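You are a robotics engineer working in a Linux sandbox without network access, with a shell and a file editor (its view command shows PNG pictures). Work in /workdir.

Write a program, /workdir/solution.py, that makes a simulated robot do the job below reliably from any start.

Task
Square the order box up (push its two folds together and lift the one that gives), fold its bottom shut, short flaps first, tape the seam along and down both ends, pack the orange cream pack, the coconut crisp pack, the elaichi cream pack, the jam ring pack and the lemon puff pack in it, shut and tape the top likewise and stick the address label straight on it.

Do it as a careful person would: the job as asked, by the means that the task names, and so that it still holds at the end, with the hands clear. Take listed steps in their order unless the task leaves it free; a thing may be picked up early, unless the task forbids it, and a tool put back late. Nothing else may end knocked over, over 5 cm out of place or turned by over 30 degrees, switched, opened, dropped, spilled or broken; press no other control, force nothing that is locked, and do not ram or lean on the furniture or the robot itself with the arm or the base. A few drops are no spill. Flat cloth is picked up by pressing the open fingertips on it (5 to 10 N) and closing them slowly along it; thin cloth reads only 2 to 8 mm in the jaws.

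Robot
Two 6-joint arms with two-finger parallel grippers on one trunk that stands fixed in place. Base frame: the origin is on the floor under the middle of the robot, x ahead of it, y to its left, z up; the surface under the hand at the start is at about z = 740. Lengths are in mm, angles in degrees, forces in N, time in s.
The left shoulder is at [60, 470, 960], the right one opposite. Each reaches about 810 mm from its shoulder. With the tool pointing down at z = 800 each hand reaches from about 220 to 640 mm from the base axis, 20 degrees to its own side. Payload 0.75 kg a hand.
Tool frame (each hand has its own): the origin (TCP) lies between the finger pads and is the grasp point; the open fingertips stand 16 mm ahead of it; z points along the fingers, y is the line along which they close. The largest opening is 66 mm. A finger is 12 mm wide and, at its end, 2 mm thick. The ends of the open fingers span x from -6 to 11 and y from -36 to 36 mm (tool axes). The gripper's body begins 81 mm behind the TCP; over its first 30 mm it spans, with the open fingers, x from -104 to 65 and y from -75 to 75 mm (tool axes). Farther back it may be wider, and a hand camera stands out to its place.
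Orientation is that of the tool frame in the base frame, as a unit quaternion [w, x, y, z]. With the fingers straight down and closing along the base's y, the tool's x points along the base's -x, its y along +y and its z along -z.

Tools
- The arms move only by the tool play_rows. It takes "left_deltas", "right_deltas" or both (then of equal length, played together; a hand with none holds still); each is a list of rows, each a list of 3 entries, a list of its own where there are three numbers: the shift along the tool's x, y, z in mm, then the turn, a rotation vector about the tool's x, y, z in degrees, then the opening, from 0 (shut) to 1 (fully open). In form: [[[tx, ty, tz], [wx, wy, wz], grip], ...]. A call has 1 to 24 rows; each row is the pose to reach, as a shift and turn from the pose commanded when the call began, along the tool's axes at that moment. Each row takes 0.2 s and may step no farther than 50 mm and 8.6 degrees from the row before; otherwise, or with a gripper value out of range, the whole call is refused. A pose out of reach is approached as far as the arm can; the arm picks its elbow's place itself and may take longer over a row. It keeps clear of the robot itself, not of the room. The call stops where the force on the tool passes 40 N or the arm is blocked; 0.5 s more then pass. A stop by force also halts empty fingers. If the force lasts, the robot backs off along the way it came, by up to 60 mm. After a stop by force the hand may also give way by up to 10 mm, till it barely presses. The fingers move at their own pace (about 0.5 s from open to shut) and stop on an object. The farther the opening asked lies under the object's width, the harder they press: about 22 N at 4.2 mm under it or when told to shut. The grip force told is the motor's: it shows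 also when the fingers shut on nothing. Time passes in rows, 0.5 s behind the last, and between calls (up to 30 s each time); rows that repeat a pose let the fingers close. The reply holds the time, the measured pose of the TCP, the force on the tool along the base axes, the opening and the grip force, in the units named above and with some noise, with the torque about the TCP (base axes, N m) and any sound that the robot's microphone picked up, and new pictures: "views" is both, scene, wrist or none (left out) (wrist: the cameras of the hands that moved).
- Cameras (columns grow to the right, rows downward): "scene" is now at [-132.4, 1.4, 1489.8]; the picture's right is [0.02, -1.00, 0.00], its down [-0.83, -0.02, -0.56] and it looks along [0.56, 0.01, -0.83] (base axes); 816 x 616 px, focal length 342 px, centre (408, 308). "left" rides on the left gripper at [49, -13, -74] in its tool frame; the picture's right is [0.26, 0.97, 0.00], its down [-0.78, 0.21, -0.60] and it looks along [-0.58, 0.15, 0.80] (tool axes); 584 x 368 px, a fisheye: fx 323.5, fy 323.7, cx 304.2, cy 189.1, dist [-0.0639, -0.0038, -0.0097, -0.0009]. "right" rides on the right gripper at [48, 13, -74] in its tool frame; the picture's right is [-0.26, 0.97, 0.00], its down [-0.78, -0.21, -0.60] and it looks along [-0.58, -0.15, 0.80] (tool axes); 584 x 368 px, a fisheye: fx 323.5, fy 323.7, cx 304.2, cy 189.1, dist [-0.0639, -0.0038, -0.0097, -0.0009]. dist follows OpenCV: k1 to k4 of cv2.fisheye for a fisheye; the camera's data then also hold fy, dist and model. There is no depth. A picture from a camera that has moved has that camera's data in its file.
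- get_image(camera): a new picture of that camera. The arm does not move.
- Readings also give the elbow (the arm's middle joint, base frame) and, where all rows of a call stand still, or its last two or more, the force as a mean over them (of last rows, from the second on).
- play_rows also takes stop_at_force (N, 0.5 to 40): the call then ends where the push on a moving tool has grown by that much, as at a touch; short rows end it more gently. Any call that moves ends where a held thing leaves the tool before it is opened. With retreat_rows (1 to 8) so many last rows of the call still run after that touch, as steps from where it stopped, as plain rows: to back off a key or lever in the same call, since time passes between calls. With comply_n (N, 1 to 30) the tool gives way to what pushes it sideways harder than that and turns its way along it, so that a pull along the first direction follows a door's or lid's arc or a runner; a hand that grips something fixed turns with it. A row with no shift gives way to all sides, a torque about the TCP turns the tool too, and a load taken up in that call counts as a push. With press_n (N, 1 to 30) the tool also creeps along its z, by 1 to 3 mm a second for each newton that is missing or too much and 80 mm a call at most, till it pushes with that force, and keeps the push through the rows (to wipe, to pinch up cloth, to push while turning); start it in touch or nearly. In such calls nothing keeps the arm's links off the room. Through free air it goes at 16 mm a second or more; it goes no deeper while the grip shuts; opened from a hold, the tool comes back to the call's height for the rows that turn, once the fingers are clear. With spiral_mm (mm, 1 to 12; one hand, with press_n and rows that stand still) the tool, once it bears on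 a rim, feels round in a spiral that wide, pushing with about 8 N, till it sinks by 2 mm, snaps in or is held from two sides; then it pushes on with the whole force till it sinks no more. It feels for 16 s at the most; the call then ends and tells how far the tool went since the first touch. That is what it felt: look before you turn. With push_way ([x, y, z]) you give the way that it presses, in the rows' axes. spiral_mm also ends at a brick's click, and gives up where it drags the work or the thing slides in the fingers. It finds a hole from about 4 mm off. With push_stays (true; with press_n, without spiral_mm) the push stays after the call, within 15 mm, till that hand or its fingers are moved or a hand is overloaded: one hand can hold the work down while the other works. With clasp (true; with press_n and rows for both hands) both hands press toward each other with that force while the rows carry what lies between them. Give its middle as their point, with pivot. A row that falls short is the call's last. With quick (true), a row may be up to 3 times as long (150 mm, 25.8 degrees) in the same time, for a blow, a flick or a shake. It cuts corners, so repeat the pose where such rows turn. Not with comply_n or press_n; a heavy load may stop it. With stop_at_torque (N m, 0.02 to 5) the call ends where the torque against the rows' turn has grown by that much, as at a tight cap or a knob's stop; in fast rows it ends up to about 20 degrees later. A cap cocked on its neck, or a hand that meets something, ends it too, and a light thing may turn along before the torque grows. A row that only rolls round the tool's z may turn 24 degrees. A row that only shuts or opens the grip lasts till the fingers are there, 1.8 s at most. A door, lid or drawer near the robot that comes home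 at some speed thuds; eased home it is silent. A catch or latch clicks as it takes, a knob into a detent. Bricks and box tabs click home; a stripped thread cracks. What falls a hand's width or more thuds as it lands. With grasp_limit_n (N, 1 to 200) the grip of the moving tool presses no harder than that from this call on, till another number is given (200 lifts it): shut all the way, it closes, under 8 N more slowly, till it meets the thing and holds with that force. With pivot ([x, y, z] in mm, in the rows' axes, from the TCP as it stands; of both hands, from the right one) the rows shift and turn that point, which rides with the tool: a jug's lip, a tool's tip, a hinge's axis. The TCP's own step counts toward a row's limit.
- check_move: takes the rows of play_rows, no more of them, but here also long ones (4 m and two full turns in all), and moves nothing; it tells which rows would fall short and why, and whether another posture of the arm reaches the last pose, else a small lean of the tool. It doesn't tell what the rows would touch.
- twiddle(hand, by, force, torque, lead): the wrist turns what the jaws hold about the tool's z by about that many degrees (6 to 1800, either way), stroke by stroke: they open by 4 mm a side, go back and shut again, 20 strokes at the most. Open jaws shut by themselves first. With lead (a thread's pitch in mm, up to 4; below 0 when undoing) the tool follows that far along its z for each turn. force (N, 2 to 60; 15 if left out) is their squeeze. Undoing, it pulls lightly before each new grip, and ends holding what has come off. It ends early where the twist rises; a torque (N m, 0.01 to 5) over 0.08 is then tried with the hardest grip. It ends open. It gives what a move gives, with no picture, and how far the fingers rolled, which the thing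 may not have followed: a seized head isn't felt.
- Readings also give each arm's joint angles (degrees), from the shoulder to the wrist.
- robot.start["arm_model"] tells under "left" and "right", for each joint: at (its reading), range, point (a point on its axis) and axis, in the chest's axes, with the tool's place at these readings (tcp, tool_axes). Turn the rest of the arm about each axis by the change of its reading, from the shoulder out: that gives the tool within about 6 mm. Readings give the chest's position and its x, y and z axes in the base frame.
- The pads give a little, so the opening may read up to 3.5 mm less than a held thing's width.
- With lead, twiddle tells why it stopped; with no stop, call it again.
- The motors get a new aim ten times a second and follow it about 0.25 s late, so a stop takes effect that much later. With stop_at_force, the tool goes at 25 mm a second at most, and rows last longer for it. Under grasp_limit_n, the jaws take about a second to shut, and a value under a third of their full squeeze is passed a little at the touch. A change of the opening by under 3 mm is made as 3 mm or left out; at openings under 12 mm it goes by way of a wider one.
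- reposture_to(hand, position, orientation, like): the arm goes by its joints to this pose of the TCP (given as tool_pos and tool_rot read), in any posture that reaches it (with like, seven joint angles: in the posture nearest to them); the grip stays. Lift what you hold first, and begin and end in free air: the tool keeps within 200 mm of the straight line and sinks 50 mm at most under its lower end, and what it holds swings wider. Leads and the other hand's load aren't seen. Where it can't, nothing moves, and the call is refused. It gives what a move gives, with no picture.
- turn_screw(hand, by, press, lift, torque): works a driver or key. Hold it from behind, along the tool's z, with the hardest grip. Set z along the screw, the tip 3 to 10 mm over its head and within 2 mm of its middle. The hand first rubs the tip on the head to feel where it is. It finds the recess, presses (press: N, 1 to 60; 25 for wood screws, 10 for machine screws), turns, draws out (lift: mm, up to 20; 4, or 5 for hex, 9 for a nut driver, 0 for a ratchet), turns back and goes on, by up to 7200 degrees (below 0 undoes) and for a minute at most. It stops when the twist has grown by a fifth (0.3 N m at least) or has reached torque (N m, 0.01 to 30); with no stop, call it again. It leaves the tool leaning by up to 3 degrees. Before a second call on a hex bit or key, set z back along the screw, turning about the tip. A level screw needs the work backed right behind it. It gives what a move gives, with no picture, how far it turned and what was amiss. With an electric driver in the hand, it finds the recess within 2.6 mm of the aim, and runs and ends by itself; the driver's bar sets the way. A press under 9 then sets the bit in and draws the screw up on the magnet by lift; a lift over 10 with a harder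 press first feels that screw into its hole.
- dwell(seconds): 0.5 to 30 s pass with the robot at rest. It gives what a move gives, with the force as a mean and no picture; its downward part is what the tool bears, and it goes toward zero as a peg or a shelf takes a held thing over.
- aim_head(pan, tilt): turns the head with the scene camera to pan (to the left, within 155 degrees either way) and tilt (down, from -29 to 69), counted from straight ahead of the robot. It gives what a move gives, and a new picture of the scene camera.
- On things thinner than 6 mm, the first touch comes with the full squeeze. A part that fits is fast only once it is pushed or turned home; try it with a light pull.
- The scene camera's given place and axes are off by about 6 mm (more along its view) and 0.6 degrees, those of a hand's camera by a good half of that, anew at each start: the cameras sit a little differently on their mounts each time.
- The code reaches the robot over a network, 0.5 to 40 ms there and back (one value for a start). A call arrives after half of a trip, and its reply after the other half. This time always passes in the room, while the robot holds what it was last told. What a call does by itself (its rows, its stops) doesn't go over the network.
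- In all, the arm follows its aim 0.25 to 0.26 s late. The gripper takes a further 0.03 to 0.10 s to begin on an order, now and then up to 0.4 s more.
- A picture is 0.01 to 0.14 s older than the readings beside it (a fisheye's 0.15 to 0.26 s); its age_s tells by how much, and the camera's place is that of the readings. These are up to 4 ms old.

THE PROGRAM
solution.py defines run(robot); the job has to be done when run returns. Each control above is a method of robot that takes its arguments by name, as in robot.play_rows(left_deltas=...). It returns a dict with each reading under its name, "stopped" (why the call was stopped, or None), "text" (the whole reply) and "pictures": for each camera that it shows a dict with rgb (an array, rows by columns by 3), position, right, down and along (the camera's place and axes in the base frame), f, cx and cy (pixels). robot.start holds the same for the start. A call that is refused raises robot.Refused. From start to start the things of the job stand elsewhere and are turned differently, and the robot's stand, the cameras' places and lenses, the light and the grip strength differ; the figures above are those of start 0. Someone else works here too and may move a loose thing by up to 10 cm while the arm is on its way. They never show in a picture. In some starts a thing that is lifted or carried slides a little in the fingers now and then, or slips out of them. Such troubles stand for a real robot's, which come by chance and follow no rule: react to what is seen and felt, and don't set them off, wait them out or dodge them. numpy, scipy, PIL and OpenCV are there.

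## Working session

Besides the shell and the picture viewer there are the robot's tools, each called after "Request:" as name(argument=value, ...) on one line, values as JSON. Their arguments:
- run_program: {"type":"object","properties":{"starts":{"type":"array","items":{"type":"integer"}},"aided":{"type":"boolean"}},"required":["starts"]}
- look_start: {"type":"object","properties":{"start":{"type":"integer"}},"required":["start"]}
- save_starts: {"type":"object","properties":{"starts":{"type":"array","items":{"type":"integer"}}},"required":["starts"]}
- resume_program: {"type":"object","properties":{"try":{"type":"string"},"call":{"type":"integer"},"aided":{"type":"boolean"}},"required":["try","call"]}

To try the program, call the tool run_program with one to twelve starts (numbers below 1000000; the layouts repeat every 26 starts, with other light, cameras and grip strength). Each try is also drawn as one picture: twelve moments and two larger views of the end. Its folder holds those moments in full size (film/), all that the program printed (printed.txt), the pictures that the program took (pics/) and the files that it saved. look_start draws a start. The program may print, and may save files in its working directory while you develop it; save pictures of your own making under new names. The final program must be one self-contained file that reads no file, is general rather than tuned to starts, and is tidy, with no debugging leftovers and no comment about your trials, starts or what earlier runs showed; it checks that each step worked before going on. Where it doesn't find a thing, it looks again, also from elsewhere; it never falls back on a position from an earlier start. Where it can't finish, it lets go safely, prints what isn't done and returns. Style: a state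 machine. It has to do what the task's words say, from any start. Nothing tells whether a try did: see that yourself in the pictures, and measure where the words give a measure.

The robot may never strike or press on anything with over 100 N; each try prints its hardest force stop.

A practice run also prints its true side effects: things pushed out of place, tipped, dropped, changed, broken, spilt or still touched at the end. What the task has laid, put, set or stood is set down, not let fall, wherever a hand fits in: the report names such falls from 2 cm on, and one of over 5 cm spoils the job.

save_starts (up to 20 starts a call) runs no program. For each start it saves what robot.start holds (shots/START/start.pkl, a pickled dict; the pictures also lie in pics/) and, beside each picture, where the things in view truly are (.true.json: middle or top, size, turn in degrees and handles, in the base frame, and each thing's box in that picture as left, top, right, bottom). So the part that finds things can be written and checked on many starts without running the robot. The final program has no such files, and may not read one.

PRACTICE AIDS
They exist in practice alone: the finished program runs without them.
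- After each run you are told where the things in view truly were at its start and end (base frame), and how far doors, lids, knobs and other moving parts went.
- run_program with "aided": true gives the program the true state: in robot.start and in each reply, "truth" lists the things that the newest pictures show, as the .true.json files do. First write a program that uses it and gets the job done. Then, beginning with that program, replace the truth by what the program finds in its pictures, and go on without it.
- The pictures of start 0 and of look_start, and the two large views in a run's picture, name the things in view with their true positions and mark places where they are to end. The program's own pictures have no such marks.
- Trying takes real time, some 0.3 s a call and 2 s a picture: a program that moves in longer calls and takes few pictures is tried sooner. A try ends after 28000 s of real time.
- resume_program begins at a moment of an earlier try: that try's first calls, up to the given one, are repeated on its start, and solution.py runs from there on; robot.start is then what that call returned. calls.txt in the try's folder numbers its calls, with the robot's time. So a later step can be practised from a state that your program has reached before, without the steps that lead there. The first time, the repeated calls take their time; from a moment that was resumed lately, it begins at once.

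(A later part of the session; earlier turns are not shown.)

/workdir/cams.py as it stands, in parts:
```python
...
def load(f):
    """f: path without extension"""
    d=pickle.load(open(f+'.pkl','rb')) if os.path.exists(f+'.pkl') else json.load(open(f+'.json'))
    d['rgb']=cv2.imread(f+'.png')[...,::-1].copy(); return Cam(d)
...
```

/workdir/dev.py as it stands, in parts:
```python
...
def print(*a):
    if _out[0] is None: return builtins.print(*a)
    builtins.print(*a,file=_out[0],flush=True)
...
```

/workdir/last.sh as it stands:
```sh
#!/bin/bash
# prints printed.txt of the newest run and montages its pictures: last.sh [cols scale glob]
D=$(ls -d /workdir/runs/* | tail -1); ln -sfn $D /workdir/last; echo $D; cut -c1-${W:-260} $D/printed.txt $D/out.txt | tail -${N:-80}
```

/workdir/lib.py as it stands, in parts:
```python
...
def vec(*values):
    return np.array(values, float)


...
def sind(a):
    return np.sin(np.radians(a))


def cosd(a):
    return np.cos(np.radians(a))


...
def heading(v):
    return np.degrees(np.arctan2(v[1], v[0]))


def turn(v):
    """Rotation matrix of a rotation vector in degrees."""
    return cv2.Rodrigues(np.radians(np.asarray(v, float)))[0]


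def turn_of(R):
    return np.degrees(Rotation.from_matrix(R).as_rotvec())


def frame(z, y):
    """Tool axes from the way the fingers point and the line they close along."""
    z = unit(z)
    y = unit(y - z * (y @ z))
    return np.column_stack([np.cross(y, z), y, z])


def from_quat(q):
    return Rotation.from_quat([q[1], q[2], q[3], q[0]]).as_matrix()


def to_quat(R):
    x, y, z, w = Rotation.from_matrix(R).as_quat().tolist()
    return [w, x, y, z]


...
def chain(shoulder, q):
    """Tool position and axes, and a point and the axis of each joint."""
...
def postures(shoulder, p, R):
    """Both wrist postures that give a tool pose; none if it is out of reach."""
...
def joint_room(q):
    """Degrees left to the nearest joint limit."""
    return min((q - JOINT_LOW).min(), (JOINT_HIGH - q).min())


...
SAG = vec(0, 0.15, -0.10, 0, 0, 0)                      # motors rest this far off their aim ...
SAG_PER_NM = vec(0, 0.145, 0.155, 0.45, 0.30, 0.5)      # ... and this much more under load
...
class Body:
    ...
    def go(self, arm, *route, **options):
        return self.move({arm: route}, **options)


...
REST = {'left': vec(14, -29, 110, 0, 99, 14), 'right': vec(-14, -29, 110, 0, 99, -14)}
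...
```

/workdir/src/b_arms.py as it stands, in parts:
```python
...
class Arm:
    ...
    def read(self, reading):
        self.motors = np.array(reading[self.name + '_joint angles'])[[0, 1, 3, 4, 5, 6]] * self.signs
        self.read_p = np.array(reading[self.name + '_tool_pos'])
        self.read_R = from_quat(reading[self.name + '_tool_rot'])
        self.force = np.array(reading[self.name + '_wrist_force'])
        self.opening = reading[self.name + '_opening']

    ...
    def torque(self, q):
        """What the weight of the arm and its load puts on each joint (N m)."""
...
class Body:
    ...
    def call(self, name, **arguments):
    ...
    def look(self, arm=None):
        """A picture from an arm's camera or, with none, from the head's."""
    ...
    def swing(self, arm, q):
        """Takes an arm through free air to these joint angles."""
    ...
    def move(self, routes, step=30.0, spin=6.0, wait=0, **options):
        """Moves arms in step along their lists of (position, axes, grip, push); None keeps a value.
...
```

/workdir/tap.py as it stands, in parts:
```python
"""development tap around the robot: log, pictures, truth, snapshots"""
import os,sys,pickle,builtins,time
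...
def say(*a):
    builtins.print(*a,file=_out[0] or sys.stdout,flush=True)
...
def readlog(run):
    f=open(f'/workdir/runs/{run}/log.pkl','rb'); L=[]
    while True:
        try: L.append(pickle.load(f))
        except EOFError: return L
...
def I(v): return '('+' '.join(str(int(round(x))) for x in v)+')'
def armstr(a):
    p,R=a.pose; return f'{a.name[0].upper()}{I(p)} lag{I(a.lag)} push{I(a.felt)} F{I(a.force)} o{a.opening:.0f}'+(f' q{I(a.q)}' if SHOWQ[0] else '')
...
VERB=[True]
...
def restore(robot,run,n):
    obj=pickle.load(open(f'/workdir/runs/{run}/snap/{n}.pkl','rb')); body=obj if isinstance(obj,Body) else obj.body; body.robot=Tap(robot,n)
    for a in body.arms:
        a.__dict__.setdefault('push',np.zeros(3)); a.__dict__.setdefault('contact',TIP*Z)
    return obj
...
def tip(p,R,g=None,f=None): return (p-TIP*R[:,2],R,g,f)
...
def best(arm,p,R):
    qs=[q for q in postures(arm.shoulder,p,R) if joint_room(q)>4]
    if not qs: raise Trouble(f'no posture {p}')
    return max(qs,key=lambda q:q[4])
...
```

```bash
cd /workdir && cat > solution.py <<'E'
import sys; sys.path.insert(0,'/workdir')
from tap import *
def run(robot):
    b=restore(robot,'024_start1',76); L,R=b.arms; O=np.zeros(3); VERB[0]=False
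    def ang():
        n=b.robot.now; return [n[k]['now'] for k in('left wall','right wall') if k in n][0]
    def show(t=''):
        n=b.robot.now; say(b.robot.n,t,armstr(R),ang(),n.get('order box',{}).get('centre'),n.get('order box',{}).get('tilt'))
    yaw=2; ex,ey,_=turn(Z*yaw).T
    RR=lambda a: frame(-Z*cosd(a)+ey*sind(a),ex)
    def at(th,f,up=0,out=0):
        w=-ey*cosd(th)+Z*sind(th)
        return tip(B+180*w-ey*(3+out)+Z*(3+up),RR(0),.8,-w*f+(ey*sind(th)+Z*cosd(th))*min(f,1.5))
    def sweep(a0,a1,**k):
        n=int(abs(a1[0]-a0[0])/3)+2; b.go(R,*[at(*v) for v in np.linspace(a0,a1,n)[1:]],**k); show(a1[:2])
    p,Rl=L.goal; b.go(L,(p+ey*20+Z*20,Rl,None,O),(p+ey*120+Z*150,Rl)); b.swing(L,REST['left']); show()
    th=92
    for top in(125,135,145):
        c=vec(*b.robot.now['order box']['centre']); c[2]=740; B=c-ey*130
        if top>125: b.go(R,at(th,0,15),at(th,0,3),at(th,8),step=8); show()
        sweep((th,8),(top,8)); b.call('dwell',seconds=12); show('held')
        sweep((top,8),(100,6)); sweep((100,6),(90,6))
        b.go(R,at(90,0,3),at(90,0,20),step=5,wait=5); show('free')
        b.call('dwell',seconds=10); b.look(); show('10s'); th=ang()
E
```

```text
(no output)
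```

Request:
resume_program(try="024_start1", call=76, aided=true)

```text
start 1: the program crashed; ended at 143 s after 11 calls; force stops 0; side effects: none; picture: runs/027_start1/film.png
truly, at the start (base frame, mm): order box middle [421.0, 104.0, 742.0], turned -84.0 degrees; orange cream pack middle [313.0, 355.0, 766.0], turned -84.0 degrees; order box inside top [374.0, 99.0, 833.0], turned -84.0 degrees; coconut crisp pack middle [376.0, 367.0, 766.0], turned -87.0 degrees; elaichi cream pack middle [440.0, 367.0, 766.0], turned -83.0 degrees; jam ring pack middle [503.0, 379.0, 766.0], turned -86.0 degrees; lemon puff pack middle [568.0, 379.0, 766.0], turned -84.0 degrees; address label middle [637.0, -190.0, 815.0], turned -90.0 degrees; order box back bottom flap middle [340.0, -85.0, 752.0], turned to 0.0 degrees (shut 90.0, open 0.0); order box back wall middle [438.0, -75.0, 752.0], turned to 178.0 degrees (shut 90.0, open 0.0); order box front bottom flap middle [322.0, 94.0, 742.0], turned to 0.0 degrees (shut 90.0, open 0.0); order box left bottom flap middle [322.0, 135.0, 749.0], turned to 0.0 degrees (shut 90.0, open 0.0); order box left wall middle [417.0, 144.0, 749.0], turned to 2.0 degrees (shut 90.0, open 0.0); order tray middle [440.0, 370.0, 746.0], turned -85.0 degrees; order box back top flap middle [537.0, -65.0, 752.0], turned to 0.0 degrees (shut 90.0, open 0.0); order box front top flap middle [519.0, 114.0, 742.0], turned to 0.0 degrees (shut 90.0, open 0.0)
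truly, at the end (base frame, mm): order box middle [414.0, 54.0, 742.0], turned -88.0 degrees; orange cream pack middle [313.0, 355.0, 766.0], turned -84.0 degrees; order box inside top [367.0, 52.0, 833.0], turned -88.0 degrees; coconut crisp pack middle [376.0, 367.0, 766.0], turned -87.0 degrees; elaichi cream pack middle [440.0, 367.0, 766.0], turned -83.0 degrees; jam ring pack middle [503.0, 379.0, 766.0], turned -86.0 degrees; lemon puff pack middle [568.0, 379.0, 766.0], turned -84.0 degrees; address label middle [637.0, -190.0, 815.0], turned -90.0 degrees; order box back wall middle [419.0, -109.0, 823.0], turned to 154.7 degrees (shut 90.0, open 0.0); order box right bottom flap middle [326.0, -161.0, 780.0], turned to -0.0 degrees (shut 90.0, open 0.0); red tape gun middle [421.0, -334.0, 769.0], turned -9.0 degrees; order box back bottom flap middle [320.0, -112.0, 822.0], turned to 0.0 degrees (shut 90.0, open 0.0); order box back top flap middle [518.0, -106.0, 822.0], turned to 0.0 degrees (shut 90.0, open 0.0); label feeder middle [663.0, -190.0, 777.0], turned -90.0 degrees; order box front bottom flap middle [315.0, 51.0, 742.0], turned to 0.2 degrees (shut 90.0, open 0.0); order box left wall middle [413.0, 103.0, 784.0], turned to 25.3 degrees (shut 90.0, open 0.0)
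truly, parts that move: order box back bottom flap turns from 90 (shut) to 0 (open) degrees: 0 at the start, 0 to 0 on the way, 0 at the end; order box back wall turns from 90 (shut) to 0 (open) degrees: 178 at the start, 88.2 to 178 on the way, 154.7 at the end; order box front bottom flap turns from 90 (shut) to 0 (open) degrees: 0 at the start, 0 to 0.2 on the way, 0.2 at the end; order box left bottom flap turns from 90 (shut) to 0 (open) degrees: 0 at the start, 0 to 0 on the way, 0 at the end; order box left wall turns from 90 (shut) to 0 (open) degrees: 2 at the start, 2 to 91.8 on the way, 25.3 at the end; order box back top flap turns from 90 (shut) to 0 (open) degrees: 0 at the start, 0 to 0 on the way, 0 at the end; order box front top flap turns from 90 (shut) to 0 (open) degrees: 0 at the start, 0 to 0 on the way, 0 at the end; order box right wall turns from 90 (shut) to 0 (open) degrees: 91.8 at the start, 25.3 to 91.8 on the way, 25.3 at the end
Traceback (most recent call last):
  File "solution.py", line 21, in run
    sweep((th,8),(top,8)); b.call('dwell',seconds=12); show('held')
    ~~~~~^^^^^^^^^^^^^^^^
  File "solution.py", line 15, in sweep
    n=int(abs(a1[0]-a0[0])/3)+2; b.go(R,*[at(*v) for v in np.linspace(a0,a1,n)[1:]],**k); show(a1[:2])
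                                 ~~~~^^^^^^^^^^^^^^^^^^^^^^^^^^^^^^^^^^^^^^^^^^^^^^^^^^^
  File "/workdir/lib.py", line 352, in go
    return self.move({arm: route}, **options)
           ~~~~~~~~~^^^^^^^^^^^^^^^^^^^^^^^^^
  File "/workdir/lib.py", line 331, in move
    plans = {arm: arm.plan(path[1:] + path[-1:] * wait) for arm, path in paths.items()}
                  ~~~~~~~~^^^^^^^^^^^^^^^^^^^^^^^^^^^^^
  File "/workdir/lib.py", line 258, in plan
    new = self.solve(p, R, q)
  File "/workdir/lib.py", line 221, in solve
    raise Trouble(f'the {self.name} arm cannot reach {np.round(p)}')
lib.Trouble: the right arm cannot reach [416.  -7. 923.]
```

```bash
cd /workdir; ./last.sh
```

```text
/workdir/runs/027_start1
Traceback (most recent call last):
  File "solution.py", line 21, in run
    sweep((th,8),(top,8)); b.call('dwell',seconds=12); show('held')
    ~~~~~^^^^^^^^^^^^^^^^
  File "solution.py", line 15, in sweep
    n=int(abs(a1[0]-a0[0])/3)+2; b.go(R,*[at(*v) for v in np.linspace(a0,a1,n)[1:]],**k); show(a1[:2])
                                 ~~~~^^^^^^^^^^^^^^^^^^^^^^^^^^^^^^^^^^^^^^^^^^^^^^^^^^^
  File "/workdir/lib.py", line 352, in go
    return self.move({arm: route}, **options)
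           ~~~~~~~~~^^^^^^^^^^^^^^^^^^^^^^^^^
  File "/workdir/lib.py", line 331, in move
    plans = {arm: arm.plan(path[1:] + path[-1:] * wait) for arm, path in paths.items()}
                  ~~~~~~~~^^^^^^^^^^^^^^^^^^^^^^^^^^^^^
  File "/workdir/lib.py", line 258, in plan
    new = self.solve(p, R, q)
  File "/workdir/lib.py", line 221, in solve
    raise Trouble(f'the {self.name} arm cannot reach {np.round(p)}')
lib.Trouble: the right arm cannot reach [416.  -7. 923.]
78  R(427 -180 932) lag(3 4 12) push(-1 2 -11) F(0 -2 13) o53 90.1 [418.0, -38.0, 742.0] 0
79 (125, 8) R(423 -79 895) lag(4 -11 -12) push(1 1 0) F(-4 -5 -1) o53 27.4 [414.0, 53.0, 742.0] 0
80 held R(424 -77 895) lag(5 -10 -12) push(-1 -1 1) F(-1 -1 0) o53 27.4 [414.0, 53.0, 742.0] 0
81 (100, 6) R(418 -140 928) lag(-3 0 -8) push(0 0 1) F(4 4 0) o53 27.4 [414.0, 53.0, 742.0] 0
82 (90, 6) R(418 -168 932) lag(-4 3 -7) push(0 -1 0) F(5 4 0) o53 27.4 [414.0, 53.0, 742.0] 0
83 free R(422 -170 960) lag(0 1 1) push(0 0 -1) F(0 0 -1) o53 27.4 [414.0, 53.0, 742.0] 0
86 10s R(423 -170 964) lag(1 1 5) push(0 0 -4) F(0 1 -1) o53 27.4 [414.0, 53.0, 742.0] 0
87  R(415 -222 841) lag(-9 18 0) push(0 0 2) F(0 2 1) o53 25.3 [414.0, 54.0, 742.0] 0
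```

```bash
cd /workdir && cat > solution.py <<'E'
import sys; sys.path.insert(0,'/workdir')
from tap import *
def run(robot):
    b=restore(robot,'024_start1',76); L,R=b.arms; O=np.zeros(3); VERB[0]=False
    def ang():
        n=b.robot.now; return [n[k]['now'] for k in('left wall','right wall') if k in n][0]
    def show(t=''):
        n=b.robot.now; say(b.robot.n,t,armstr(R),ang(),n.get('order box',{}).get('centre'),n.get('order box',{}).get('tilt'))
    yaw=2; ex,ey,_=turn(Z*yaw).T
    RR=lambda a: frame(-Z*cosd(a)+ey*sind(a),ex)
    def at(th,f,out=0):
        w=-ey*cosd(th)+Z*sind(th); n=-ey*sind(th)-Z*cosd(th)
        a=np.interp(th,(70,90,105,135),(0,-10,-10,5)); Rr=RR(a)
        p=B+170*w+n*(4+out+10*np.tan(np.radians(max(0,101-a-th))))
        return (p-Rr@vec(8,0,17),Rr,.8,-w*f-n*min(f,1.5))
    def sweep(a0,a1,**k):
        n=int(abs(a1[0]-a0[0])/3)+2; b.go(R,*[at(*v) for v in np.linspace(a0,a1,n)[1:]],**k); show(a1[:2])
    c=vec(*b.robot.now['order box']['centre']); c[2]=744; B=c-ey*130
    b.go(R,at(92,8)); show()
    p,Rl=L.goal; b.go(L,(p+ey*20+Z*20,Rl,None,O),(p+ey*120+Z*150,Rl)); b.swing(L,REST['left']); show()
    th=92
    for top in(125,135,145):
        if top>125:
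            c=vec(*b.robot.now['order box']['centre']); c[2]=744; B=c-ey*130
            if th<70: break
            b.go(R,at(th,0,15),at(th,0,0),at(th,6),step=8); show()
        sweep((th,8),(105,6)); sweep((105,6),(115,4)); sweep((115,4),(top,2)); b.call('dwell',seconds=12); show('held')
        sweep((top,2),(105,2)); sweep((105,2),(90,2)); sweep((90,0,0),(75,0,5)); b.go(R,at(75,0,30),wait=5); show('free')
        b.call('dwell',seconds=5); b.look(); show('10s'); th=ang()
E
```

```text
(no output)
```

Request:
resume_program(try="024_start1", call=76, aided=true)

```text
start 1: the program ran to its end; ended at 135 s after 14 calls; force stops 0; side effects: none; picture: runs/028_start1/film.png
truly, at the start (base frame, mm): order box middle [421.0, 104.0, 742.0], turned -84.0 degrees; orange cream pack middle [313.0, 355.0, 766.0], turned -84.0 degrees; order box inside top [374.0, 99.0, 833.0], turned -84.0 degrees; coconut crisp pack middle [376.0, 367.0, 766.0], turned -87.0 degrees; elaichi cream pack middle [440.0, 367.0, 766.0], turned -83.0 degrees; jam ring pack middle [503.0, 379.0, 766.0], turned -86.0 degrees; lemon puff pack middle [568.0, 379.0, 766.0], turned -84.0 degrees; address label middle [637.0, -190.0, 815.0], turned -90.0 degrees; order box back bottom flap middle [340.0, -85.0, 752.0], turned to 0.0 degrees (shut 90.0, open 0.0); order box back wall middle [438.0, -75.0, 752.0], turned to 178.0 degrees (shut 90.0, open 0.0); order box front bottom flap middle [322.0, 94.0, 742.0], turned to 0.0 degrees (shut 90.0, open 0.0); order box left bottom flap middle [322.0, 135.0, 749.0], turned to 0.0 degrees (shut 90.0, open 0.0); order box left wall middle [417.0, 144.0, 749.0], turned to 2.0 degrees (shut 90.0, open 0.0); order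 tray middle [440.0, 370.0, 746.0], turned -85.0 degrees; order box back top flap middle [537.0, -65.0, 752.0], turned to 0.0 degrees (shut 90.0, open 0.0); order box front top flap middle [519.0, 114.0, 742.0], turned to 0.0 degrees (shut 90.0, open 0.0)
truly, at the end (base frame, mm): order box middle [419.0, 61.0, 742.0], turned -88.0 degrees; orange cream pack middle [313.0, 355.0, 766.0], turned -84.0 degrees; order box inside top [372.0, 59.0, 833.0], turned -88.0 degrees; coconut crisp pack middle [376.0, 367.0, 766.0], turned -87.0 degrees; elaichi cream pack middle [440.0, 367.0, 766.0], turned -83.0 degrees; jam ring pack middle [503.0, 379.0, 766.0], turned -86.0 degrees; lemon puff pack middle [568.0, 379.0, 766.0], turned -84.0 degrees; address label middle [637.0, -190.0, 815.0], turned -90.0 degrees; red tape gun middle [421.0, -334.0, 769.0], turned -9.0 degrees; order box right wall middle [425.0, -143.0, 795.0], turned to 36.3 degrees (shut 90.0, open 0.0); order box back wall middle [423.0, -84.0, 852.0], turned to 143.7 degrees (shut 90.0, open 0.0); order box right bottom flap middle [330.0, -146.0, 795.0], turned to -0.0 degrees (shut 90.0, open 0.0); order box right top flap middle [520.0, -140.0, 795.0], turned to -0.0 degrees (shut 90.0, open 0.0); order box back bottom flap middle [325.0, -87.0, 852.0], turned to 0.0 degrees (shut 90.0, open 0.0); order box back top flap middle [522.0, -81.0, 852.0], turned to 0.0 degrees (shut 90.0, open 0.0); label feeder middle [663.0, -190.0, 777.0], turned -90.0 degrees
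truly, parts that move: order box back bottom flap turns from 90 (shut) to 0 (open) degrees: 0 at the start, 0 to 0 on the way, 0 at the end; order box back wall turns from 90 (shut) to 0 (open) degrees: 178 at the start, 75.3 to 178 on the way, 143.7 at the end; order box front bottom flap turns from 90 (shut) to 0 (open) degrees: 0 at the start, 0 to 0.2 on the way, 0.1 at the end; order box left bottom flap turns from 90 (shut) to 0 (open) degrees: 0 at the start, 0 to 0 on the way, 0 at the end; order box left wall turns from 90 (shut) to 0 (open) degrees: 2 at the start, 2 to 104.7 on the way, 36.3 at the end; order box back top flap turns from 90 (shut) to 0 (open) degrees: 0 at the start, 0 to 0 on the way, 0 at the end; order box front top flap turns from 90 (shut) to 0 (open) degrees: 0 at the start, 0 to 0 on the way, 0 at the end; order box right wall turns from 90 (shut) to 0 (open) degrees: 91.8 at the start, 36.3 to 104.8 on the way, 36.3 at the end
```

```bash
cd /workdir; ./last.sh
```

```text
/workdir/runs/028_start1
77  R(427 -177 932) lag(2 -2 -1) push(-2 1 -7) F(0 -4 8) o53 93.0 [420.0, -39.0, 746.0] 2
79  R(427 -176 932) lag(2 -1 0) push(-2 0 -7) F(-1 -3 8) o53 91.4 [420.0, -39.0, 742.0] 0
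80 (105, 6) R(425 -137 927) lag(2 -2 0) push(-1 0 -5) F(-1 -3 6) o53 104.0 [420.0, -39.0, 742.0] 0
81 (115, 4) R(424 -111 912) lag(2 -4 -5) push(0 0 0) F(-3 -4 1) o53 104.7 [420.0, -11.0, 742.0] 0
82 (125, 2) R(423 -86 900) lag(2 -3 -3) push(0 1 -1) F(-3 -4 0) o53 93.4 [418.0, 53.0, 742.0] 0
83 held R(424 -84 900) lag(2 -1 -3) push(-2 -2 0) F(-2 -2 1) o53 92.4 [419.0, 58.0, 742.0] 0
84 (105, 2) R(422 -134 925) lag(-2 1 -2) push(0 0 0) F(4 4 -1) o53 72.7 [419.0, 61.0, 742.0] 0
85 (90, 2) R(422 -178 930) lag(-3 4 -2) push(0 0 1) F(4 4 -1) o53 36.3 [419.0, 61.0, 742.0] 0
86 (75, 0) R(427 -235 922) lag(0 0 0) push(0 0 0) F(4 3 -2) o53 36.3 [419.0, 61.0, 742.0] 0
87 free R(428 -259 916) lag(0 -1 1) push(0 0 0) F(4 3 0) o53 36.3 [419.0, 61.0, 742.0] 0
90 10s R(427 -259 917) lag(0 -1 1) push(1 1 -1) F(3 1 0) o53 36.3 [419.0, 61.0, 742.0] 0
```

```bash
cd /workdir && cat > solution.py <<'E'
import sys; sys.path.insert(0,'/workdir')
from tap import *
def run(robot):
    b=restore(robot,'028_start1',79); L,R=b.arms; O=np.zeros(3); VERB[0]=False
    def ang():
        n=b.robot.now; return [n[k]['now'] for k in('left wall','right wall') if k in n][0]
    def show(t=''):
        n=b.robot.now; say(b.robot.n,t,armstr(L),ang(),n.get('order box',{}).get('centre'),n.get('order box',{}).get('tilt'))
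    yaw=2; ex,ey,_=turn(Z*yaw).T; RL=frame(-Z,-ex)
    def at(th,f,up=0):
        w=-ey*cosd(th)+Z*sind(th)
        return (A-ey*60+180*w+Z*(4+17+up),RL,.8,-Z*f+ey*min(f,1.5)*(th<100))
    def sweep(a0,a1,**k):
        n=int(abs(a1[0]-a0[0])/3)+2; b.go(L,*[at(*v) for v in np.linspace(a0,a1,n)[1:]],**k); show(a1[:2])
    th=91
    for top in(125,135,145):
        c=vec(*b.robot.now['order box']['centre']); c[2]=744; A=c+ey*130
        if top==125: b.swing(L,best(L,*at(th,0,80)[:2]))
        if th<70: break
        b.go(L,at(th,0,15),at(th,0,0),at(th,6),step=8); show()
        if top==125:
            p,Rr=R.goal; b.go(R,(p-ey*20,Rr,None,O),(p-ey*100+Z*100,Rr)); b.swing(R,REST['right']); show()
        sweep((th,6),(105,6)); sweep((105,6),(115,5)); sweep((115,5),(top,4)); b.call('dwell',seconds=12); show('held')
        sweep((top,4),(105,5)); sweep((105,5),(90,5)); b.go(L,at(90,0,0),at(90,0,20),step=5,wait=5); show('free')
        b.call('dwell',seconds=5); b.look(); show('10s'); th=ang()
E
```

```text
(no output)
```

Request:
resume_program(try="028_start1", call=79, aided=true)

```text
start 1: the program crashed; ended at 104 s after 0 calls; force stops 0; side effects: order box right is still touched; picture: runs/029_start1/film.png
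truly, at the start (base frame, mm): order box middle [421.0, 104.0, 742.0], turned -84.0 degrees; orange cream pack middle [313.0, 355.0, 766.0], turned -84.0 degrees; order box inside top [374.0, 99.0, 833.0], turned -84.0 degrees; coconut crisp pack middle [376.0, 367.0, 766.0], turned -87.0 degrees; elaichi cream pack middle [440.0, 367.0, 766.0], turned -83.0 degrees; jam ring pack middle [503.0, 379.0, 766.0], turned -86.0 degrees; lemon puff pack middle [568.0, 379.0, 766.0], turned -84.0 degrees; address label middle [637.0, -190.0, 815.0], turned -90.0 degrees; order box back bottom flap middle [340.0, -85.0, 752.0], turned to 0.0 degrees (shut 90.0, open 0.0); order box back wall middle [438.0, -75.0, 752.0], turned to 178.0 degrees (shut 90.0, open 0.0); order box front bottom flap middle [322.0, 94.0, 742.0], turned to 0.0 degrees (shut 90.0, open 0.0); order box left bottom flap middle [322.0, 135.0, 749.0], turned to 0.0 degrees (shut 90.0, open 0.0); order box left wall middle [417.0, 144.0, 749.0], turned to 2.0 degrees (shut 90.0, open 0.0); order tray middle [440.0, 370.0, 746.0], turned -85.0 degrees; order box back top flap middle [537.0, -65.0, 752.0], turned to 0.0 degrees (shut 90.0, open 0.0); order box front top flap middle [519.0, 114.0, 742.0], turned to 0.0 degrees (shut 90.0, open 0.0)
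truly, at the end (base frame, mm): order box middle [420.0, -39.0, 742.0], turned -88.0 degrees; orange cream pack middle [313.0, 355.0, 766.0], turned -84.0 degrees; coconut crisp pack middle [376.0, 367.0, 766.0], turned -87.0 degrees; elaichi cream pack middle [440.0, 367.0, 766.0], turned -83.0 degrees; jam ring pack middle [503.0, 379.0, 766.0], turned -86.0 degrees; lemon puff pack middle [568.0, 379.0, 766.0], turned -84.0 degrees; order box right wall middle [425.0, -168.0, 834.0], turned to 91.4 degrees (shut 90.0, open 0.0); order box right top flap middle [520.0, -164.0, 834.0], turned to -0.0 degrees (shut 90.0, open 0.0); order box right bottom flap middle [330.0, -172.0, 833.0], turned to -0.0 degrees (shut 90.0, open 0.0); order box back wall middle [420.0, -34.0, 925.0], turned to 88.6 degrees (shut 90.0, open 0.0); order box back top flap middle [518.0, -30.0, 925.0], turned to 0.0 degrees (shut 90.0, open 0.0); order box back bottom flap middle [321.0, -38.0, 925.0], turned to 0.0 degrees (shut 90.0, open 0.0); red tape gun middle [421.0, -334.0, 769.0], turned -9.0 degrees; order box front bottom flap middle [321.0, -43.0, 742.0], turned to 0.2 degrees (shut 90.0, open 0.0); label feeder middle [663.0, -190.0, 777.0], turned -90.0 degrees; order box left wall middle [414.0, 95.0, 834.0], turned to 91.4 degrees (shut 90.0, open 0.0)
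truly, parts that move: order box back bottom flap turns from 90 (shut) to 0 (open) degrees: 0 at the start, 0 to 0 on the way, 0 at the end; order box back wall turns from 90 (shut) to 0 (open) degrees: 178 at the start, 87 to 178 on the way, 88.6 at the end; order box front bottom flap turns from 90 (shut) to 0 (open) degrees: 0 at the start, 0 to 0.2 on the way, 0.2 at the end; order box left bottom flap turns from 90 (shut) to 0 (open) degrees: 0 at the start, 0 to 0 on the way, 0 at the end; order box left wall turns from 90 (shut) to 0 (open) degrees: 2 at the start, 2 to 93 on the way, 91.4 at the end; order box back top flap turns from 90 (shut) to 0 (open) degrees: 0 at the start, 0 to 0 on the way, 0 at the end; order box front top flap turns from 90 (shut) to 0 (open) degrees: 0 at the start, 0 to 0 on the way, 0 at the end; order box right wall turns from 90 (shut) to 0 (open) degrees: 91.8 at the start, 91.3 to 93 on the way, 91.4 at the end
Traceback (most recent call last):
  File "solution.py", line 18, in run
    if top==125: b.swing(L,best(L,*at(th,0,80)[:2]))
                           ~~~~^^^^^^^^^^^^^^^^^^^^
  File "/workdir/tap.py", line 81, in best
    if not qs: raise Trouble(f'no posture {p}')
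               ^^^^^^^^^^^^^^^^^^^^^^^^^^^^^^^^
lib.Trouble: no posture [ 417.4   34.1 1025. ]
```

```bash
cd /workdir; ./last.sh
```

```text
/workdir/runs/029_start1
Traceback (most recent call last):
  File "solution.py", line 18, in run
    if top==125: b.swing(L,best(L,*at(th,0,80)[:2]))
                           ~~~~^^^^^^^^^^^^^^^^^^^^
  File "/workdir/tap.py", line 81, in best
    if not qs: raise Trouble(f'no posture {p}')
               ^^^^^^^^^^^^^^^^^^^^^^^^^^^^^^^^
lib.Trouble: no posture [ 417.4   34.1 1025. ]
```

```bash
cd /workdir && cat > dry.py <<'E'
"""dry run of solution.py on a purely kinematic stand-in: python dry.py run call"""
import sys,os,runpy,copy; sys.path.insert(0,'/workdir')
from tap import *
import tap
class Fake:
    class Refused(Exception): pass
    def __init__(s,run,n):
        log=[e for e in readlog(run) if e['n']<=n]; s.r={}; T={}
        for e in log:
            s.r.update({k:v for k,v in e['r'].items() if k!='pictures'})
            T.update({t['name']:t for t in e['r'].get('truth') or []})
        s.r['truth']=list(T.values()); s.r['stopped']=None; s.start=dict(s.r); s.t=0
        b=pickle.load(open(f'/workdir/runs/{run}/snap/{n}.pkl','rb')); b=b if isinstance(b,Body) else b.body
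        s.arms={a.name:a for a in b.arms}; s.aim={a.name:a.aim for a in b.arms}; s.q={a.name:a.motors for a in b.arms}; s.room=99
    def put(s,name,p,R,near):
        a=s.arms[name]; q=min(postures(a.shoulder,p,R),key=lambda q:np.abs(q-near).sum()); s.q[name]=q; s.room=min(s.room,joint_room(q))
        q=q+SAG+SAG_PER_NM*a.torque(q); p,R=chain(a.shoulder,q)[:2]
        s.r[name+'_joint angles']=np.insert(q*a.signs,2,0).tolist(); s.r[name+'_tool_pos']=p.tolist(); s.r[name+'_tool_rot']=to_quat(R)
    def play_rows(s,**k):
        for name in s.arms:
            rows=k.get(name+'_deltas')
            if not rows: continue
            p0,R0=s.aim[name]; last=(p0,R0); n=len(rows)
            for t,w,g in rows:
                p,R=p0+R0@t,R0@turn(w); d=turn_of(last[1].T@R)
                if np.linalg.norm(p-last[0])>50 or np.linalg.norm(d)>8.6: raise s.Refused(f'step {np.linalg.norm(p-last[0]):.0f} mm {np.linalg.norm(d):.1f} deg')
                last=(p,R); s.put(name,p,R,s.q[name])
            s.aim[name]=last; s.r[name+'_opening']=66*g
        s.t+=n*.2+.5; return dict(s.r)
    def reposture_to(s,hand,position,orientation,like):
        s.aim[hand]=(np.array(position),from_quat(orientation)); s.put(hand,*s.aim[hand],np.array(like)[[0,1,3,4,5,6]]*s.arms[hand].signs); s.t+=3; return dict(s.r)
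    def dwell(s,seconds): s.t+=seconds; return dict(s.r)
    def aim_head(s,**k): return dict(s.r)
    def get_image(s,camera):
        return dict(s.r,pictures={camera:dict(rgb=np.zeros((368,584,3),np.uint8),position=[0,0,1500],right=[0,-1,0],down=[-1,0,0],along=[0,0,-1],f=330,cx=292,cy=184)})
f=Fake(sys.argv[1],int(sys.argv[2])); os.makedirs('/workdir/tmp/dry',exist_ok=True); os.chdir('/workdir/tmp/dry')
try: runpy.run_path('/workdir/solution.py')['run'](f); print(f'dry ok, {f.t:.0f} s, joint room {f.room:.0f}')
except Exception as e:
    import traceback; print('DRY FAILED',repr(e),[t.lineno for t in traceback.extract_tb(e.__traceback__) if 'solution' in t.filename or 'steps' in t.filename])
E
sed -i 's/RL=frame(-Z,-ex)/RL=frame(-Z*cosd(22)-ey*sind(22),-ex)/; s/return (A-ey\*60+180\*w+Z\*(4+17+up),RL/return (A-ey*50+180*w+Z*(4+up)-RL@vec(-4,0,17),RL/; s/at(th,0,80)/at(th,0,50)/' solution.py; python dry.py 028_start1 79
```

```text
dry ok, 102 s, joint room 27
```

Request:
resume_program(try="028_start1", call=79, aided=true)

```text
start 1: the program ran to its end; ended at 214 s after 36 calls; force stops 0; side effects: none; picture: runs/030_start1/film.png
truly, at the start (base frame, mm): order box middle [421.0, 104.0, 742.0], turned -84.0 degrees; orange cream pack middle [313.0, 355.0, 766.0], turned -84.0 degrees; order box inside top [374.0, 99.0, 833.0], turned -84.0 degrees; coconut crisp pack middle [376.0, 367.0, 766.0], turned -87.0 degrees; elaichi cream pack middle [440.0, 367.0, 766.0], turned -83.0 degrees; jam ring pack middle [503.0, 379.0, 766.0], turned -86.0 degrees; lemon puff pack middle [568.0, 379.0, 766.0], turned -84.0 degrees; address label middle [637.0, -190.0, 815.0], turned -90.0 degrees; order box back bottom flap middle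 [340.0, -85.0, 752.0], turned to 0.0 degrees (shut 90.0, open 0.0); order box back wall middle [438.0, -75.0, 752.0], turned to 178.0 degrees (shut 90.0, open 0.0); order box front bottom flap middle [322.0, 94.0, 742.0], turned to 0.0 degrees (shut 90.0, open 0.0); order box left bottom flap middle [322.0, 135.0, 749.0], turned to 0.0 degrees (shut 90.0, open 0.0); order box left wall middle [417.0, 144.0, 749.0], turned to 2.0 degrees (shut 90.0, open 0.0); order tray middle [440.0, 370.0, 746.0], turned -85.0 degrees; order box back top flap middle [537.0, -65.0, 752.0], turned to 0.0 degrees (shut 90.0, open 0.0); order box front top flap middle [519.0, 114.0, 742.0], turned to 0.0 degrees (shut 90.0, open 0.0)
truly, at the end (base frame, mm): order box middle [419.0, -55.0, 742.0], turned -88.0 degrees; orange cream pack middle [313.0, 355.0, 766.0], turned -84.0 degrees; coconut crisp pack middle [376.0, 367.0, 766.0], turned -87.0 degrees; elaichi cream pack middle [440.0, 367.0, 766.0], turned -83.0 degrees; jam ring pack middle [503.0, 379.0, 766.0], turned -86.0 degrees; lemon puff pack middle [568.0, 379.0, 766.0], turned -84.0 degrees; address label middle [637.0, -190.0, 815.0], turned -90.0 degrees; order box back wall middle [419.0, -51.0, 925.0], turned to 89.0 degrees (shut 90.0, open 0.0); order box left wall middle [415.0, 79.0, 834.0], turned to 91.0 degrees (shut 90.0, open 0.0); order box back top flap middle [517.0, -48.0, 925.0], turned to 0.0 degrees (shut 90.0, open 0.0); order box back bottom flap middle [320.0, -54.0, 925.0], turned to 0.0 degrees (shut 90.0, open 0.0); order box left top flap middle [510.0, 82.0, 834.0], turned to -0.0 degrees (shut 90.0, open 0.0); order box left bottom flap middle [320.0, 76.0, 834.0], turned to -0.0 degrees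 (shut 90.0, open 0.0); order box right wall middle [423.0, -185.0, 834.0], turned to 91.0 degrees (shut 90.0, open 0.0); order box front top flap middle [518.0, -52.0, 742.0], turned to 0.6 degrees (shut 90.0, open 0.0); order box front bottom flap middle [320.0, -57.0, 742.0], turned to 0.1 degrees (shut 90.0, open 0.0)
truly, parts that move: order box back bottom flap turns from 90 (shut) to 0 (open) degrees: 0 at the start, 0 to 0 on the way, 0 at the end; order box back wall turns from 90 (shut) to 0 (open) degrees: 178 at the start, 45 to 178 on the way, 89 at the end; order box front bottom flap turns from 90 (shut) to 0 (open) degrees: 0 at the start, 0 to 0.2 on the way, 0.1 at the end; order box left bottom flap turns from 90 (shut) to 0 (open) degrees: 0 at the start, 0 to 0 on the way, -0 at the end; order box left wall turns from 90 (shut) to 0 (open) degrees: 2 at the start, 2 to 135 on the way, 91 at the end; order box back top flap turns from 90 (shut) to 0 (open) degrees: 0 at the start, 0 to 0 on the way, 0 at the end; order box front top flap turns from 90 (shut) to 0 (open) degrees: 0 at the start, 0 to 0.6 on the way, 0.6 at the end; order box right wall turns from 90 (shut) to 0 (open) degrees: 91.8 at the start, 70.1 to 135 on the way, 91 at the end
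```

```bash
cd /workdir; ./last.sh
```

```text
/workdir/runs/030_start1
81  L(416 48 942) lag(-1 1 -3) push(-1 2 -3) F(-1 1 7) o53 91.6 [420.0, -39.0, 742.0] 0
83  L(416 48 942) lag(-1 1 -3) push(-1 2 -4) F(-1 1 8) o53 91.6 [420.0, -39.0, 742.0] 0
84 (105, 6) L(415 91 935) lag(-1 1 -4) push(0 0 -4) F(3 -2 2) o53 105.7 [420.0, -39.0, 742.0] 0
85 (115, 5) L(413 121 925) lag(-1 1 -4) push(0 0 -2) F(3 -3 2) o53 115.6 [420.0, -39.0, 742.0] 0
86 (125, 4) L(412 147 910) lag(-2 1 -3) push(0 0 -2) F(4 -2 1) o53 125.3 [421.0, -38.0, 742.0] 0
87 held L(411 148 910) lag(-3 1 -2) push(2 -2 -3) F(2 -2 1) o53 124.9 [421.0, -38.0, 742.0] 0
88 (105, 5) L(416 93 936) lag(1 3 -3) push(0 -1 -3) F(-3 3 2) o53 105.2 [421.0, -40.0, 742.0] 0
89 (90, 5) L(418 47 942) lag(1 4 -3) push(1 -1 -4) F(-3 3 4) o53 90.5 [421.0, -40.0, 742.0] 0
90 free L(417 43 967) lag(0 0 2) push(0 0 -1) F(2 -1 -1) o53 70.3 [421.0, -40.0, 742.0] 0
93 10s L(417 43 970) lag(0 0 4) push(1 -1 -3) F(1 -1 -1) o53 70.3 [421.0, -40.0, 742.0] 0
94  L(419 -17 931) lag(-1 1 -4) push(-1 3 -3) F(1 -2 7) o53 70.1 [421.0, -40.0, 742.0] 0
95 (105, 6) L(414 90 936) lag(-2 1 -3) push(1 -1 -4) F(2 -2 4) o53 105.1 [421.0, -40.0, 742.0] 0
96 (115, 5) L(413 120 926) lag(-2 1 -3) push(1 -1 -3) F(2 -2 3) o53 115.1 [421.0, -40.0, 742.0] 0
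97 (135, 4) L(412 170 891) lag(-2 1 -1) push(2 -1 -4) F(2 -2 0) o53 134.4 [421.0, -40.0, 742.0] 0
98 held L(411 171 891) lag(-2 2 -1) push(3 -2 -5) F(2 -2 0) o53 134.4 [421.0, -40.0, 742.0] 0
99 (105, 5) L(417 93 935) lag(1 4 -4) push(1 -2 -3) F(-4 3 2) o53 106.2 [421.0, -42.0, 742.0] 0
100 (90, 5) L(419 46 942) lag(1 3 -3) push(1 0 -4) F(-4 2 4) o53 91.0 [421.0, -42.0, 742.0] 0
101 free L(418 43 967) lag(0 1 2) push(1 -1 -2) F(0 -1 -1) o53 90.9 [421.0, -42.0, 742.0] 0
104 10s L(419 43 970) lag(1 0 5) push(2 -2 -4) F(2 0 -1) o53 90.9 [421.0, -42.0, 742.0] 0
105  L(418 45 942) lag(0 2 -3) push(-1 2 -4) F(0 -2 8) o53 90.8 [421.0, -42.0, 742.0] 0
106 (105, 6) L(416 89 936) lag(-1 2 -3) push(0 0 -4) F(2 -1 4) o53 105.2 [421.0, -42.0, 742.0] 0
107 (115, 5) L(415 119 925) lag(-1 2 -3) push(1 -1 -3) F(2 -2 2) o53 115.4 [421.0, -42.0, 742.0] 0
108 (145, 4) L(412 191 864) lag(-1 3 -4) push(-1 1 1) F(0 0 3) o53 135.0 [418.0, -48.0, 776.0] 15
109 held L(411 192 862) lag(-1 4 -6) push(-1 0 2) F(1 0 2) o53 135.0 [418.0, -48.0, 778.0] 16
110 (105, 5) L(416 90 935) lag(0 3 -4) push(0 -1 -3) F(-2 3 2) o53 106.4 [419.0, -54.0, 742.0] 0
111 (90, 5) L(418 44 942) lag(0 3 -3) push(2 -1 -4) F(-4 3 3) o53 91.5 [419.0, -55.0, 742.0] 0
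112 free L(419 40 967) lag(0 0 2) push(0 0 -1) F(1 0 -2) o53 91.0 [419.0, -55.0, 742.0] 0
115 10s L(419 40 970) lag(1 -1 4) push(0 0 -3) F(1 -1 -2) o53 91.0 [419.0, -55.0, 742.0] 0
```

```bash
cd /workdir
cat >> tap.py <<'E'
def true_box(b,T=None):
    """centre and axes (length, width, height) of the squared box from the truth"""
    T=T or b.robot.now; P=[];Q=[]
    S={'front':vec(0,-1,0),'back':vec(0,1,0),'left':vec(1,0,0),'right':vec(-1,0,0)}
    for n,t in T.items():
        w=n.split(); c=t.get('centre') or t.get('middle')
        if n=='order box': w=['front','wall']
        if w[0] not in S or c is None: continue
        s=S[w[0]]; long=s[1]!=0; p=s*(92 if long else 132)
        if w[-1]=='flap':
            a=t['now']; u=Z*(1 if w[1]=='top' else -1); p=s*(90 if long else 130)+u*(53 if long else 49)+46*(u*cosd(a)-s*sind(a))+2*(s*cosd(a)+u*sind(a))
        P.append(p); Q.append(c)
    P=np.array(P); Q=np.array(Q,float); u,_,vt=np.linalg.svd((Q-Q.mean(0)).T@(P-P.mean(0))); R=u@np.diag([1,1,np.linalg.det(u@vt)])@vt
    p=Q.mean(0)-R@P.mean(0); return p,R,np.abs(P@R.T+p-Q).max()
def boxstr(b):
    T=b.robot.now
    try: p,R,e=true_box(b); s=f'box{I(p)} l{heading(R[:,0]):.0f}/{np.degrees(np.arcsin(R[2,0])):.0f} w/{np.degrees(np.arcsin(R[2,1])):.0f} h/{np.degrees(np.arcsin(R[2,2])):.0f} e{e:.0f}'
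    except Exception as x: s='box?'
    return s+' '+' '.join(f"{''.join(w[0] for w in n.split())}={t['now']:.0f}" for n,t in sorted(T.items()) if 'now' in t and (abs(t['now'])>1.5) and n!='back wall')
def show(b,t='',*arms): say(b.robot.n,t,*[armstr(a) for a in arms],boxstr(b))
E
cat > solution.py <<'E'
import sys; sys.path.insert(0,'/workdir')
from tap import *
def run(robot):
    b=restore(robot,'030_start1',104); L,R=b.arms; O=np.zeros(3); VERB[0]=False
    def both(*W,**k): return b.move({L:[w[0] for w in W],R:[w[1] for w in W]},**k)
    p0,B0=vec(421,-41,834),np.column_stack([turn(Z*2)[:,1],Z,turn(Z*2)[:,0]])
    def hands(p,B,tl,tr,f,out=0):
        res=[]
        for s,t in((1,tl),(-1,tr)):
            n=s*B[:,0]; T=frame(-n*cosd(t)-B[:,1]*sind(t),s*B[:,2])
            res.append((p+n*(134+out)-T@vec(2+6*np.clip(t/10,-1,1),0,17),T,.8,-n*f))
        return res
    def state(k):
        x,y,z,tip,yaw,tl,tr,f=k; return hands(vec(x,y,z),turn(Z*yaw)@turn(B0[:,0]*tip)@B0,tl,tr,f)
    b.swing(L,REST['left']); b.look(); show(b)
    W=hands(p0,B0,25,25,0,40)
    for a,w in zip(b.arms,W): b.swing(a,min(postures(a.shoulder,w[0]+Z*100,w[1]),key=lambda q:abs(q[3])+abs(q[5])/2)); say(I(a.q))
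    both(W); both(hands(p0,B0,25,25,0,3),hands(p0,B0,25,25,6),step=10,wait=2); show(b,'clasp',L,R)
    K=[(*p0,0,0,25,25,6),(405,-40,860,0,0,25,25,6),(400,-40,930,30,0,15,15,6),(400,-40,930,60,0,5,5,6),(400,-40,905,90,0,0,0,6),(400,-40,905,90,30,20,-20,6),(400,-40,905,90,63,38,-42,6),(400,-40,884,90,63,38,-42,6)]
    for k0,k1 in zip(K,K[1:]):
        both(*[state(k) for k in np.linspace(k0,k1,9)[1:]]); show(b,I(k1[3:5]),L,R)
    B=turn(Z*63)@turn(B0[:,0]*90)@B0; p=vec(400,-40,884)
    both(hands(p,B,38,-42,0),hands(p,B,38,-42,0,25),step=10); b.look(); show(b,'free'); say(I(L.q),I(R.q))
    both([(w[0]-w[1][:,2]*30+Z*130,w[1]) for w in hands(p,B,38,-42,0,45)])
    for a in b.arms: b.swing(a,REST[a.name])
    b.look(); show(b,'end')
E
python dry.py 030_start1 104; tail -20 tmp/dry/out.txt | cut -c1-150
```

```text
DRY FAILED Trouble('the right arm has no posture for [ 532. -117.  884.]') [23, 5]
107  box(421 -41 834) l92/-0 w/90 h/-0 e1 lw=91 rw=91
(-23 18 113 96 -56 -57)
(9 19 113 -106 -69 55)
111 clasp L(408 93 846) lag(-8 -12 -2) push(-6 7 7) F(2 0 -1) o53 R(419 -174 846) lag(-7 13 -3) push(-5 -5 7) F(1 -1 0) o53 box(421 -41 834) l92/-0 w/
112 (0 0) L(390 96 880) lag(-10 -10 5) push(5 -5 -4) F(2 0 -1) o53 R(401 -175 878) lag(-9 11 4) push(4 3 -3) F(1 -1 0) o53 box(421 -41 834) l92/-0 w/9
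113 (30 0) L(394 98 951) lag(-6 -11 11) push(1 -2 -6) F(2 0 -1) o53 R(406 -177 950) lag(-5 11 9) push(1 1 -6) F(1 -1 0) o53 box(421 -41 834) l92/-0 w/
114 (60 0) L(389 101 928) lag(-11 -9 -5) push(0 1 3) F(2 0 -1) o53 R(402 -180 929) lag(-9 10 -4) push(0 0 3) F(1 -1 0) o53 box(421 -41 834) l92/-0 w/9
115 (90 0) L(385 102 900) lag(-11 -9 -5) push(0 0 3) F(2 0 -1) o53 R(398 -180 899) lag(-9 10 -6) push(-2 -2 5) F(1 -1 0) o53 box(421 -41 834) l92/-0 w
116 (90 30) L(335 91 910) lag(2 -1 5) push(2 -2 -2) F(2 0 -1) o53 R(455 -154 899) lag(-16 17 -6) push(0 0 3) F(1 -1 0) o53 box(421 -41 834) l92/-0 w/9
117 (90 63) L(292 40 902) lag(14 5 -3) push(-5 9 6) F(2 0 -1) o53 R(505 -94 896) lag(-20 19 -9) push(1 0 3) F(1 -1 0) o53 box(421 -41 834) l92/-0 w/90
118 (90 63) L(292 40 883) lag(14 5 -1) push(-3 5 3) F(2 0 -1) o53 R(504 -94 874) lag(-20 19 -10) push(0 0 3) F(1 -1 0) o53 box(421 -41 834) l92/-0 w/9
```

```bash
cd /workdir && sed -i 's/^    both(\[(w\[0\]-w\[1\]\[:,2\]\*30+Z\*130.*$/    both([(w[0]-w[1][:,2]*40+Z*40,w[1]) for w in hands(p,B,38,-42,0,25)]); say(I(L.q),I(R.q))/; s/show(b,I(k1\[3:5\]),L,R)/show(b,I(k1[3:5]),L,R); say(I(L.q),I(R.q))/' solution.py; python dry.py 030_start1 104; grep '^(' tmp/dry/out.txt | cut -c1-150
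```

```text
DRY FAILED Trouble('the right arm has no posture for [ 532. -117.  884.]') [23, 5]
(-23 18 113 96 -56 -57)
(9 19 113 -106 -69 55)
(-30 28 114 82 -52 -43) (18 27 116 -95 -62 42)
(-26 26 109 85 -68 -76) (15 26 109 -96 -79 76)
(-26 32 113 73 -75 -95) (14 32 113 -86 -85 96)
(-27 36 116 65 -77 -116) (14 36 117 -80 -85 118)
(-38 29 132 41 -76 -102) (15 47 90 -90 -90 134)
(-62 30 133 -1 -73 -89) (20 66 49 -93 -96 155)
(-62 34 132 -1 -77 -90) (20 69 48 -93 -95 153)
```

```bash
cd /workdir && sed -i 's/400,-40,/395,-55,/g; s/90,63,38,-42/90,62,38,-46/g; s/38,-42/38,-46/g; s/turn(Z\*63)/turn(Z*62)/' solution.py; python dry.py 030_start1 104; grep '^(' tmp/dry/out.txt | tail -4
```

```text
dry ok, 37 s, joint room 5
(-63 31 131 -2 -71 -89) (19 59 64 -92 -92 148)
(-63 35 130 -2 -75 -90) (19 62 63 -92 -92 145)
(-68 33 135 -4 -78 -89) (14 66 54 -92 -94 151)
(-69 21 145 -5 -76 -89) (10 60 54 -94 -97 155)
```

Request:
resume_program(try="030_start1", call=104, aided=true)

```text
start 1: the program ran to its end; ended at 225 s after 22 calls; force stops 0; side effects: none; picture: runs/031_start1/film.png
truly, at the start (base frame, mm): order box middle [421.0, 104.0, 742.0], turned -84.0 degrees; orange cream pack middle [313.0, 355.0, 766.0], turned -84.0 degrees; order box inside top [374.0, 99.0, 833.0], turned -84.0 degrees; coconut crisp pack middle [376.0, 367.0, 766.0], turned -87.0 degrees; elaichi cream pack middle [440.0, 367.0, 766.0], turned -83.0 degrees; jam ring pack middle [503.0, 379.0, 766.0], turned -86.0 degrees; lemon puff pack middle [568.0, 379.0, 766.0], turned -84.0 degrees; address label middle [637.0, -190.0, 815.0], turned -90.0 degrees; order box back bottom flap middle [340.0, -85.0, 752.0], turned to 0.0 degrees (shut 90.0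, open 0.0); order box back wall middle [438.0, -75.0, 752.0], turned to 178.0 degrees (shut 90.0, open 0.0); order box front bottom flap middle [322.0, 94.0, 742.0], turned to 0.0 degrees (shut 90.0, open 0.0); order box left bottom flap middle [322.0, 135.0, 749.0], turned to 0.0 degrees (shut 90.0, open 0.0); order box left wall middle [417.0, 144.0, 749.0], turned to 2.0 degrees (shut 90.0, open 0.0); order tray middle [440.0, 370.0, 746.0], turned -85.0 degrees; order box back top flap middle [537.0, -65.0, 752.0], turned to 0.0 degrees (shut 90.0, open 0.0); order box front top flap middle [519.0, 114.0, 742.0], turned to 0.0 degrees (shut 90.0, open 0.0)
truly, at the end (base frame, mm): order box middle [388.0, -28.0, 742.0], turned -34.0 degrees; orange cream pack middle [313.0, 355.0, 766.0], turned -84.0 degrees; order box inside top [362.0, -67.0, 833.0], turned -34.0 degrees; coconut crisp pack middle [376.0, 367.0, 766.0], turned -87.0 degrees; elaichi cream pack middle [440.0, 367.0, 766.0], turned -83.0 degrees; jam ring pack middle [503.0, 379.0, 766.0], turned -86.0 degrees; lemon puff pack middle [568.0, 379.0, 766.0], turned -84.0 degrees; address label middle [637.0, -190.0, 815.0], turned -90.0 degrees; red tape gun middle [421.0, -334.0, 769.0], turned -9.0 degrees; order tray middle [440.0, 370.0, 746.0], turned -85.0 degrees; order box back bottom flap middle [384.0, -144.0, 915.0], turned to 0.0 degrees (shut 90.0, open 0.0)
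truly, parts that move: order box back bottom flap turns from 90 (shut) to 0 (open) degrees: 0 at the start, 0 to 0 on the way, 0 at the end; order box back wall turns from 90 (shut) to 0 (open) degrees: 178 at the start, 45.6 to 178 on the way, 110 at the end; order box front bottom flap turns from 90 (shut) to 0 (open) degrees: 0 at the start, 0 to 0.2 on the way, 0.2 at the end; order box left bottom flap turns from 90 (shut) to 0 (open) degrees: 0 at the start, 0 to 0 on the way, -0 at the end; order box left wall turns from 90 (shut) to 0 (open) degrees: 2 at the start, 2 to 134.4 on the way, 72.9 at the end; order box back top flap turns from 90 (shut) to 0 (open) degrees: 0 at the start, 0 to 0 on the way, 0 at the end; order box front top flap turns from 90 (shut) to 0 (open) degrees: 0 at the start, 0 to 0 on the way, 0 at the end; order box right wall turns from 90 (shut) to 0 (open) degrees: 91.8 at the start, 70 to 134.4 on the way, 70 at the end
```

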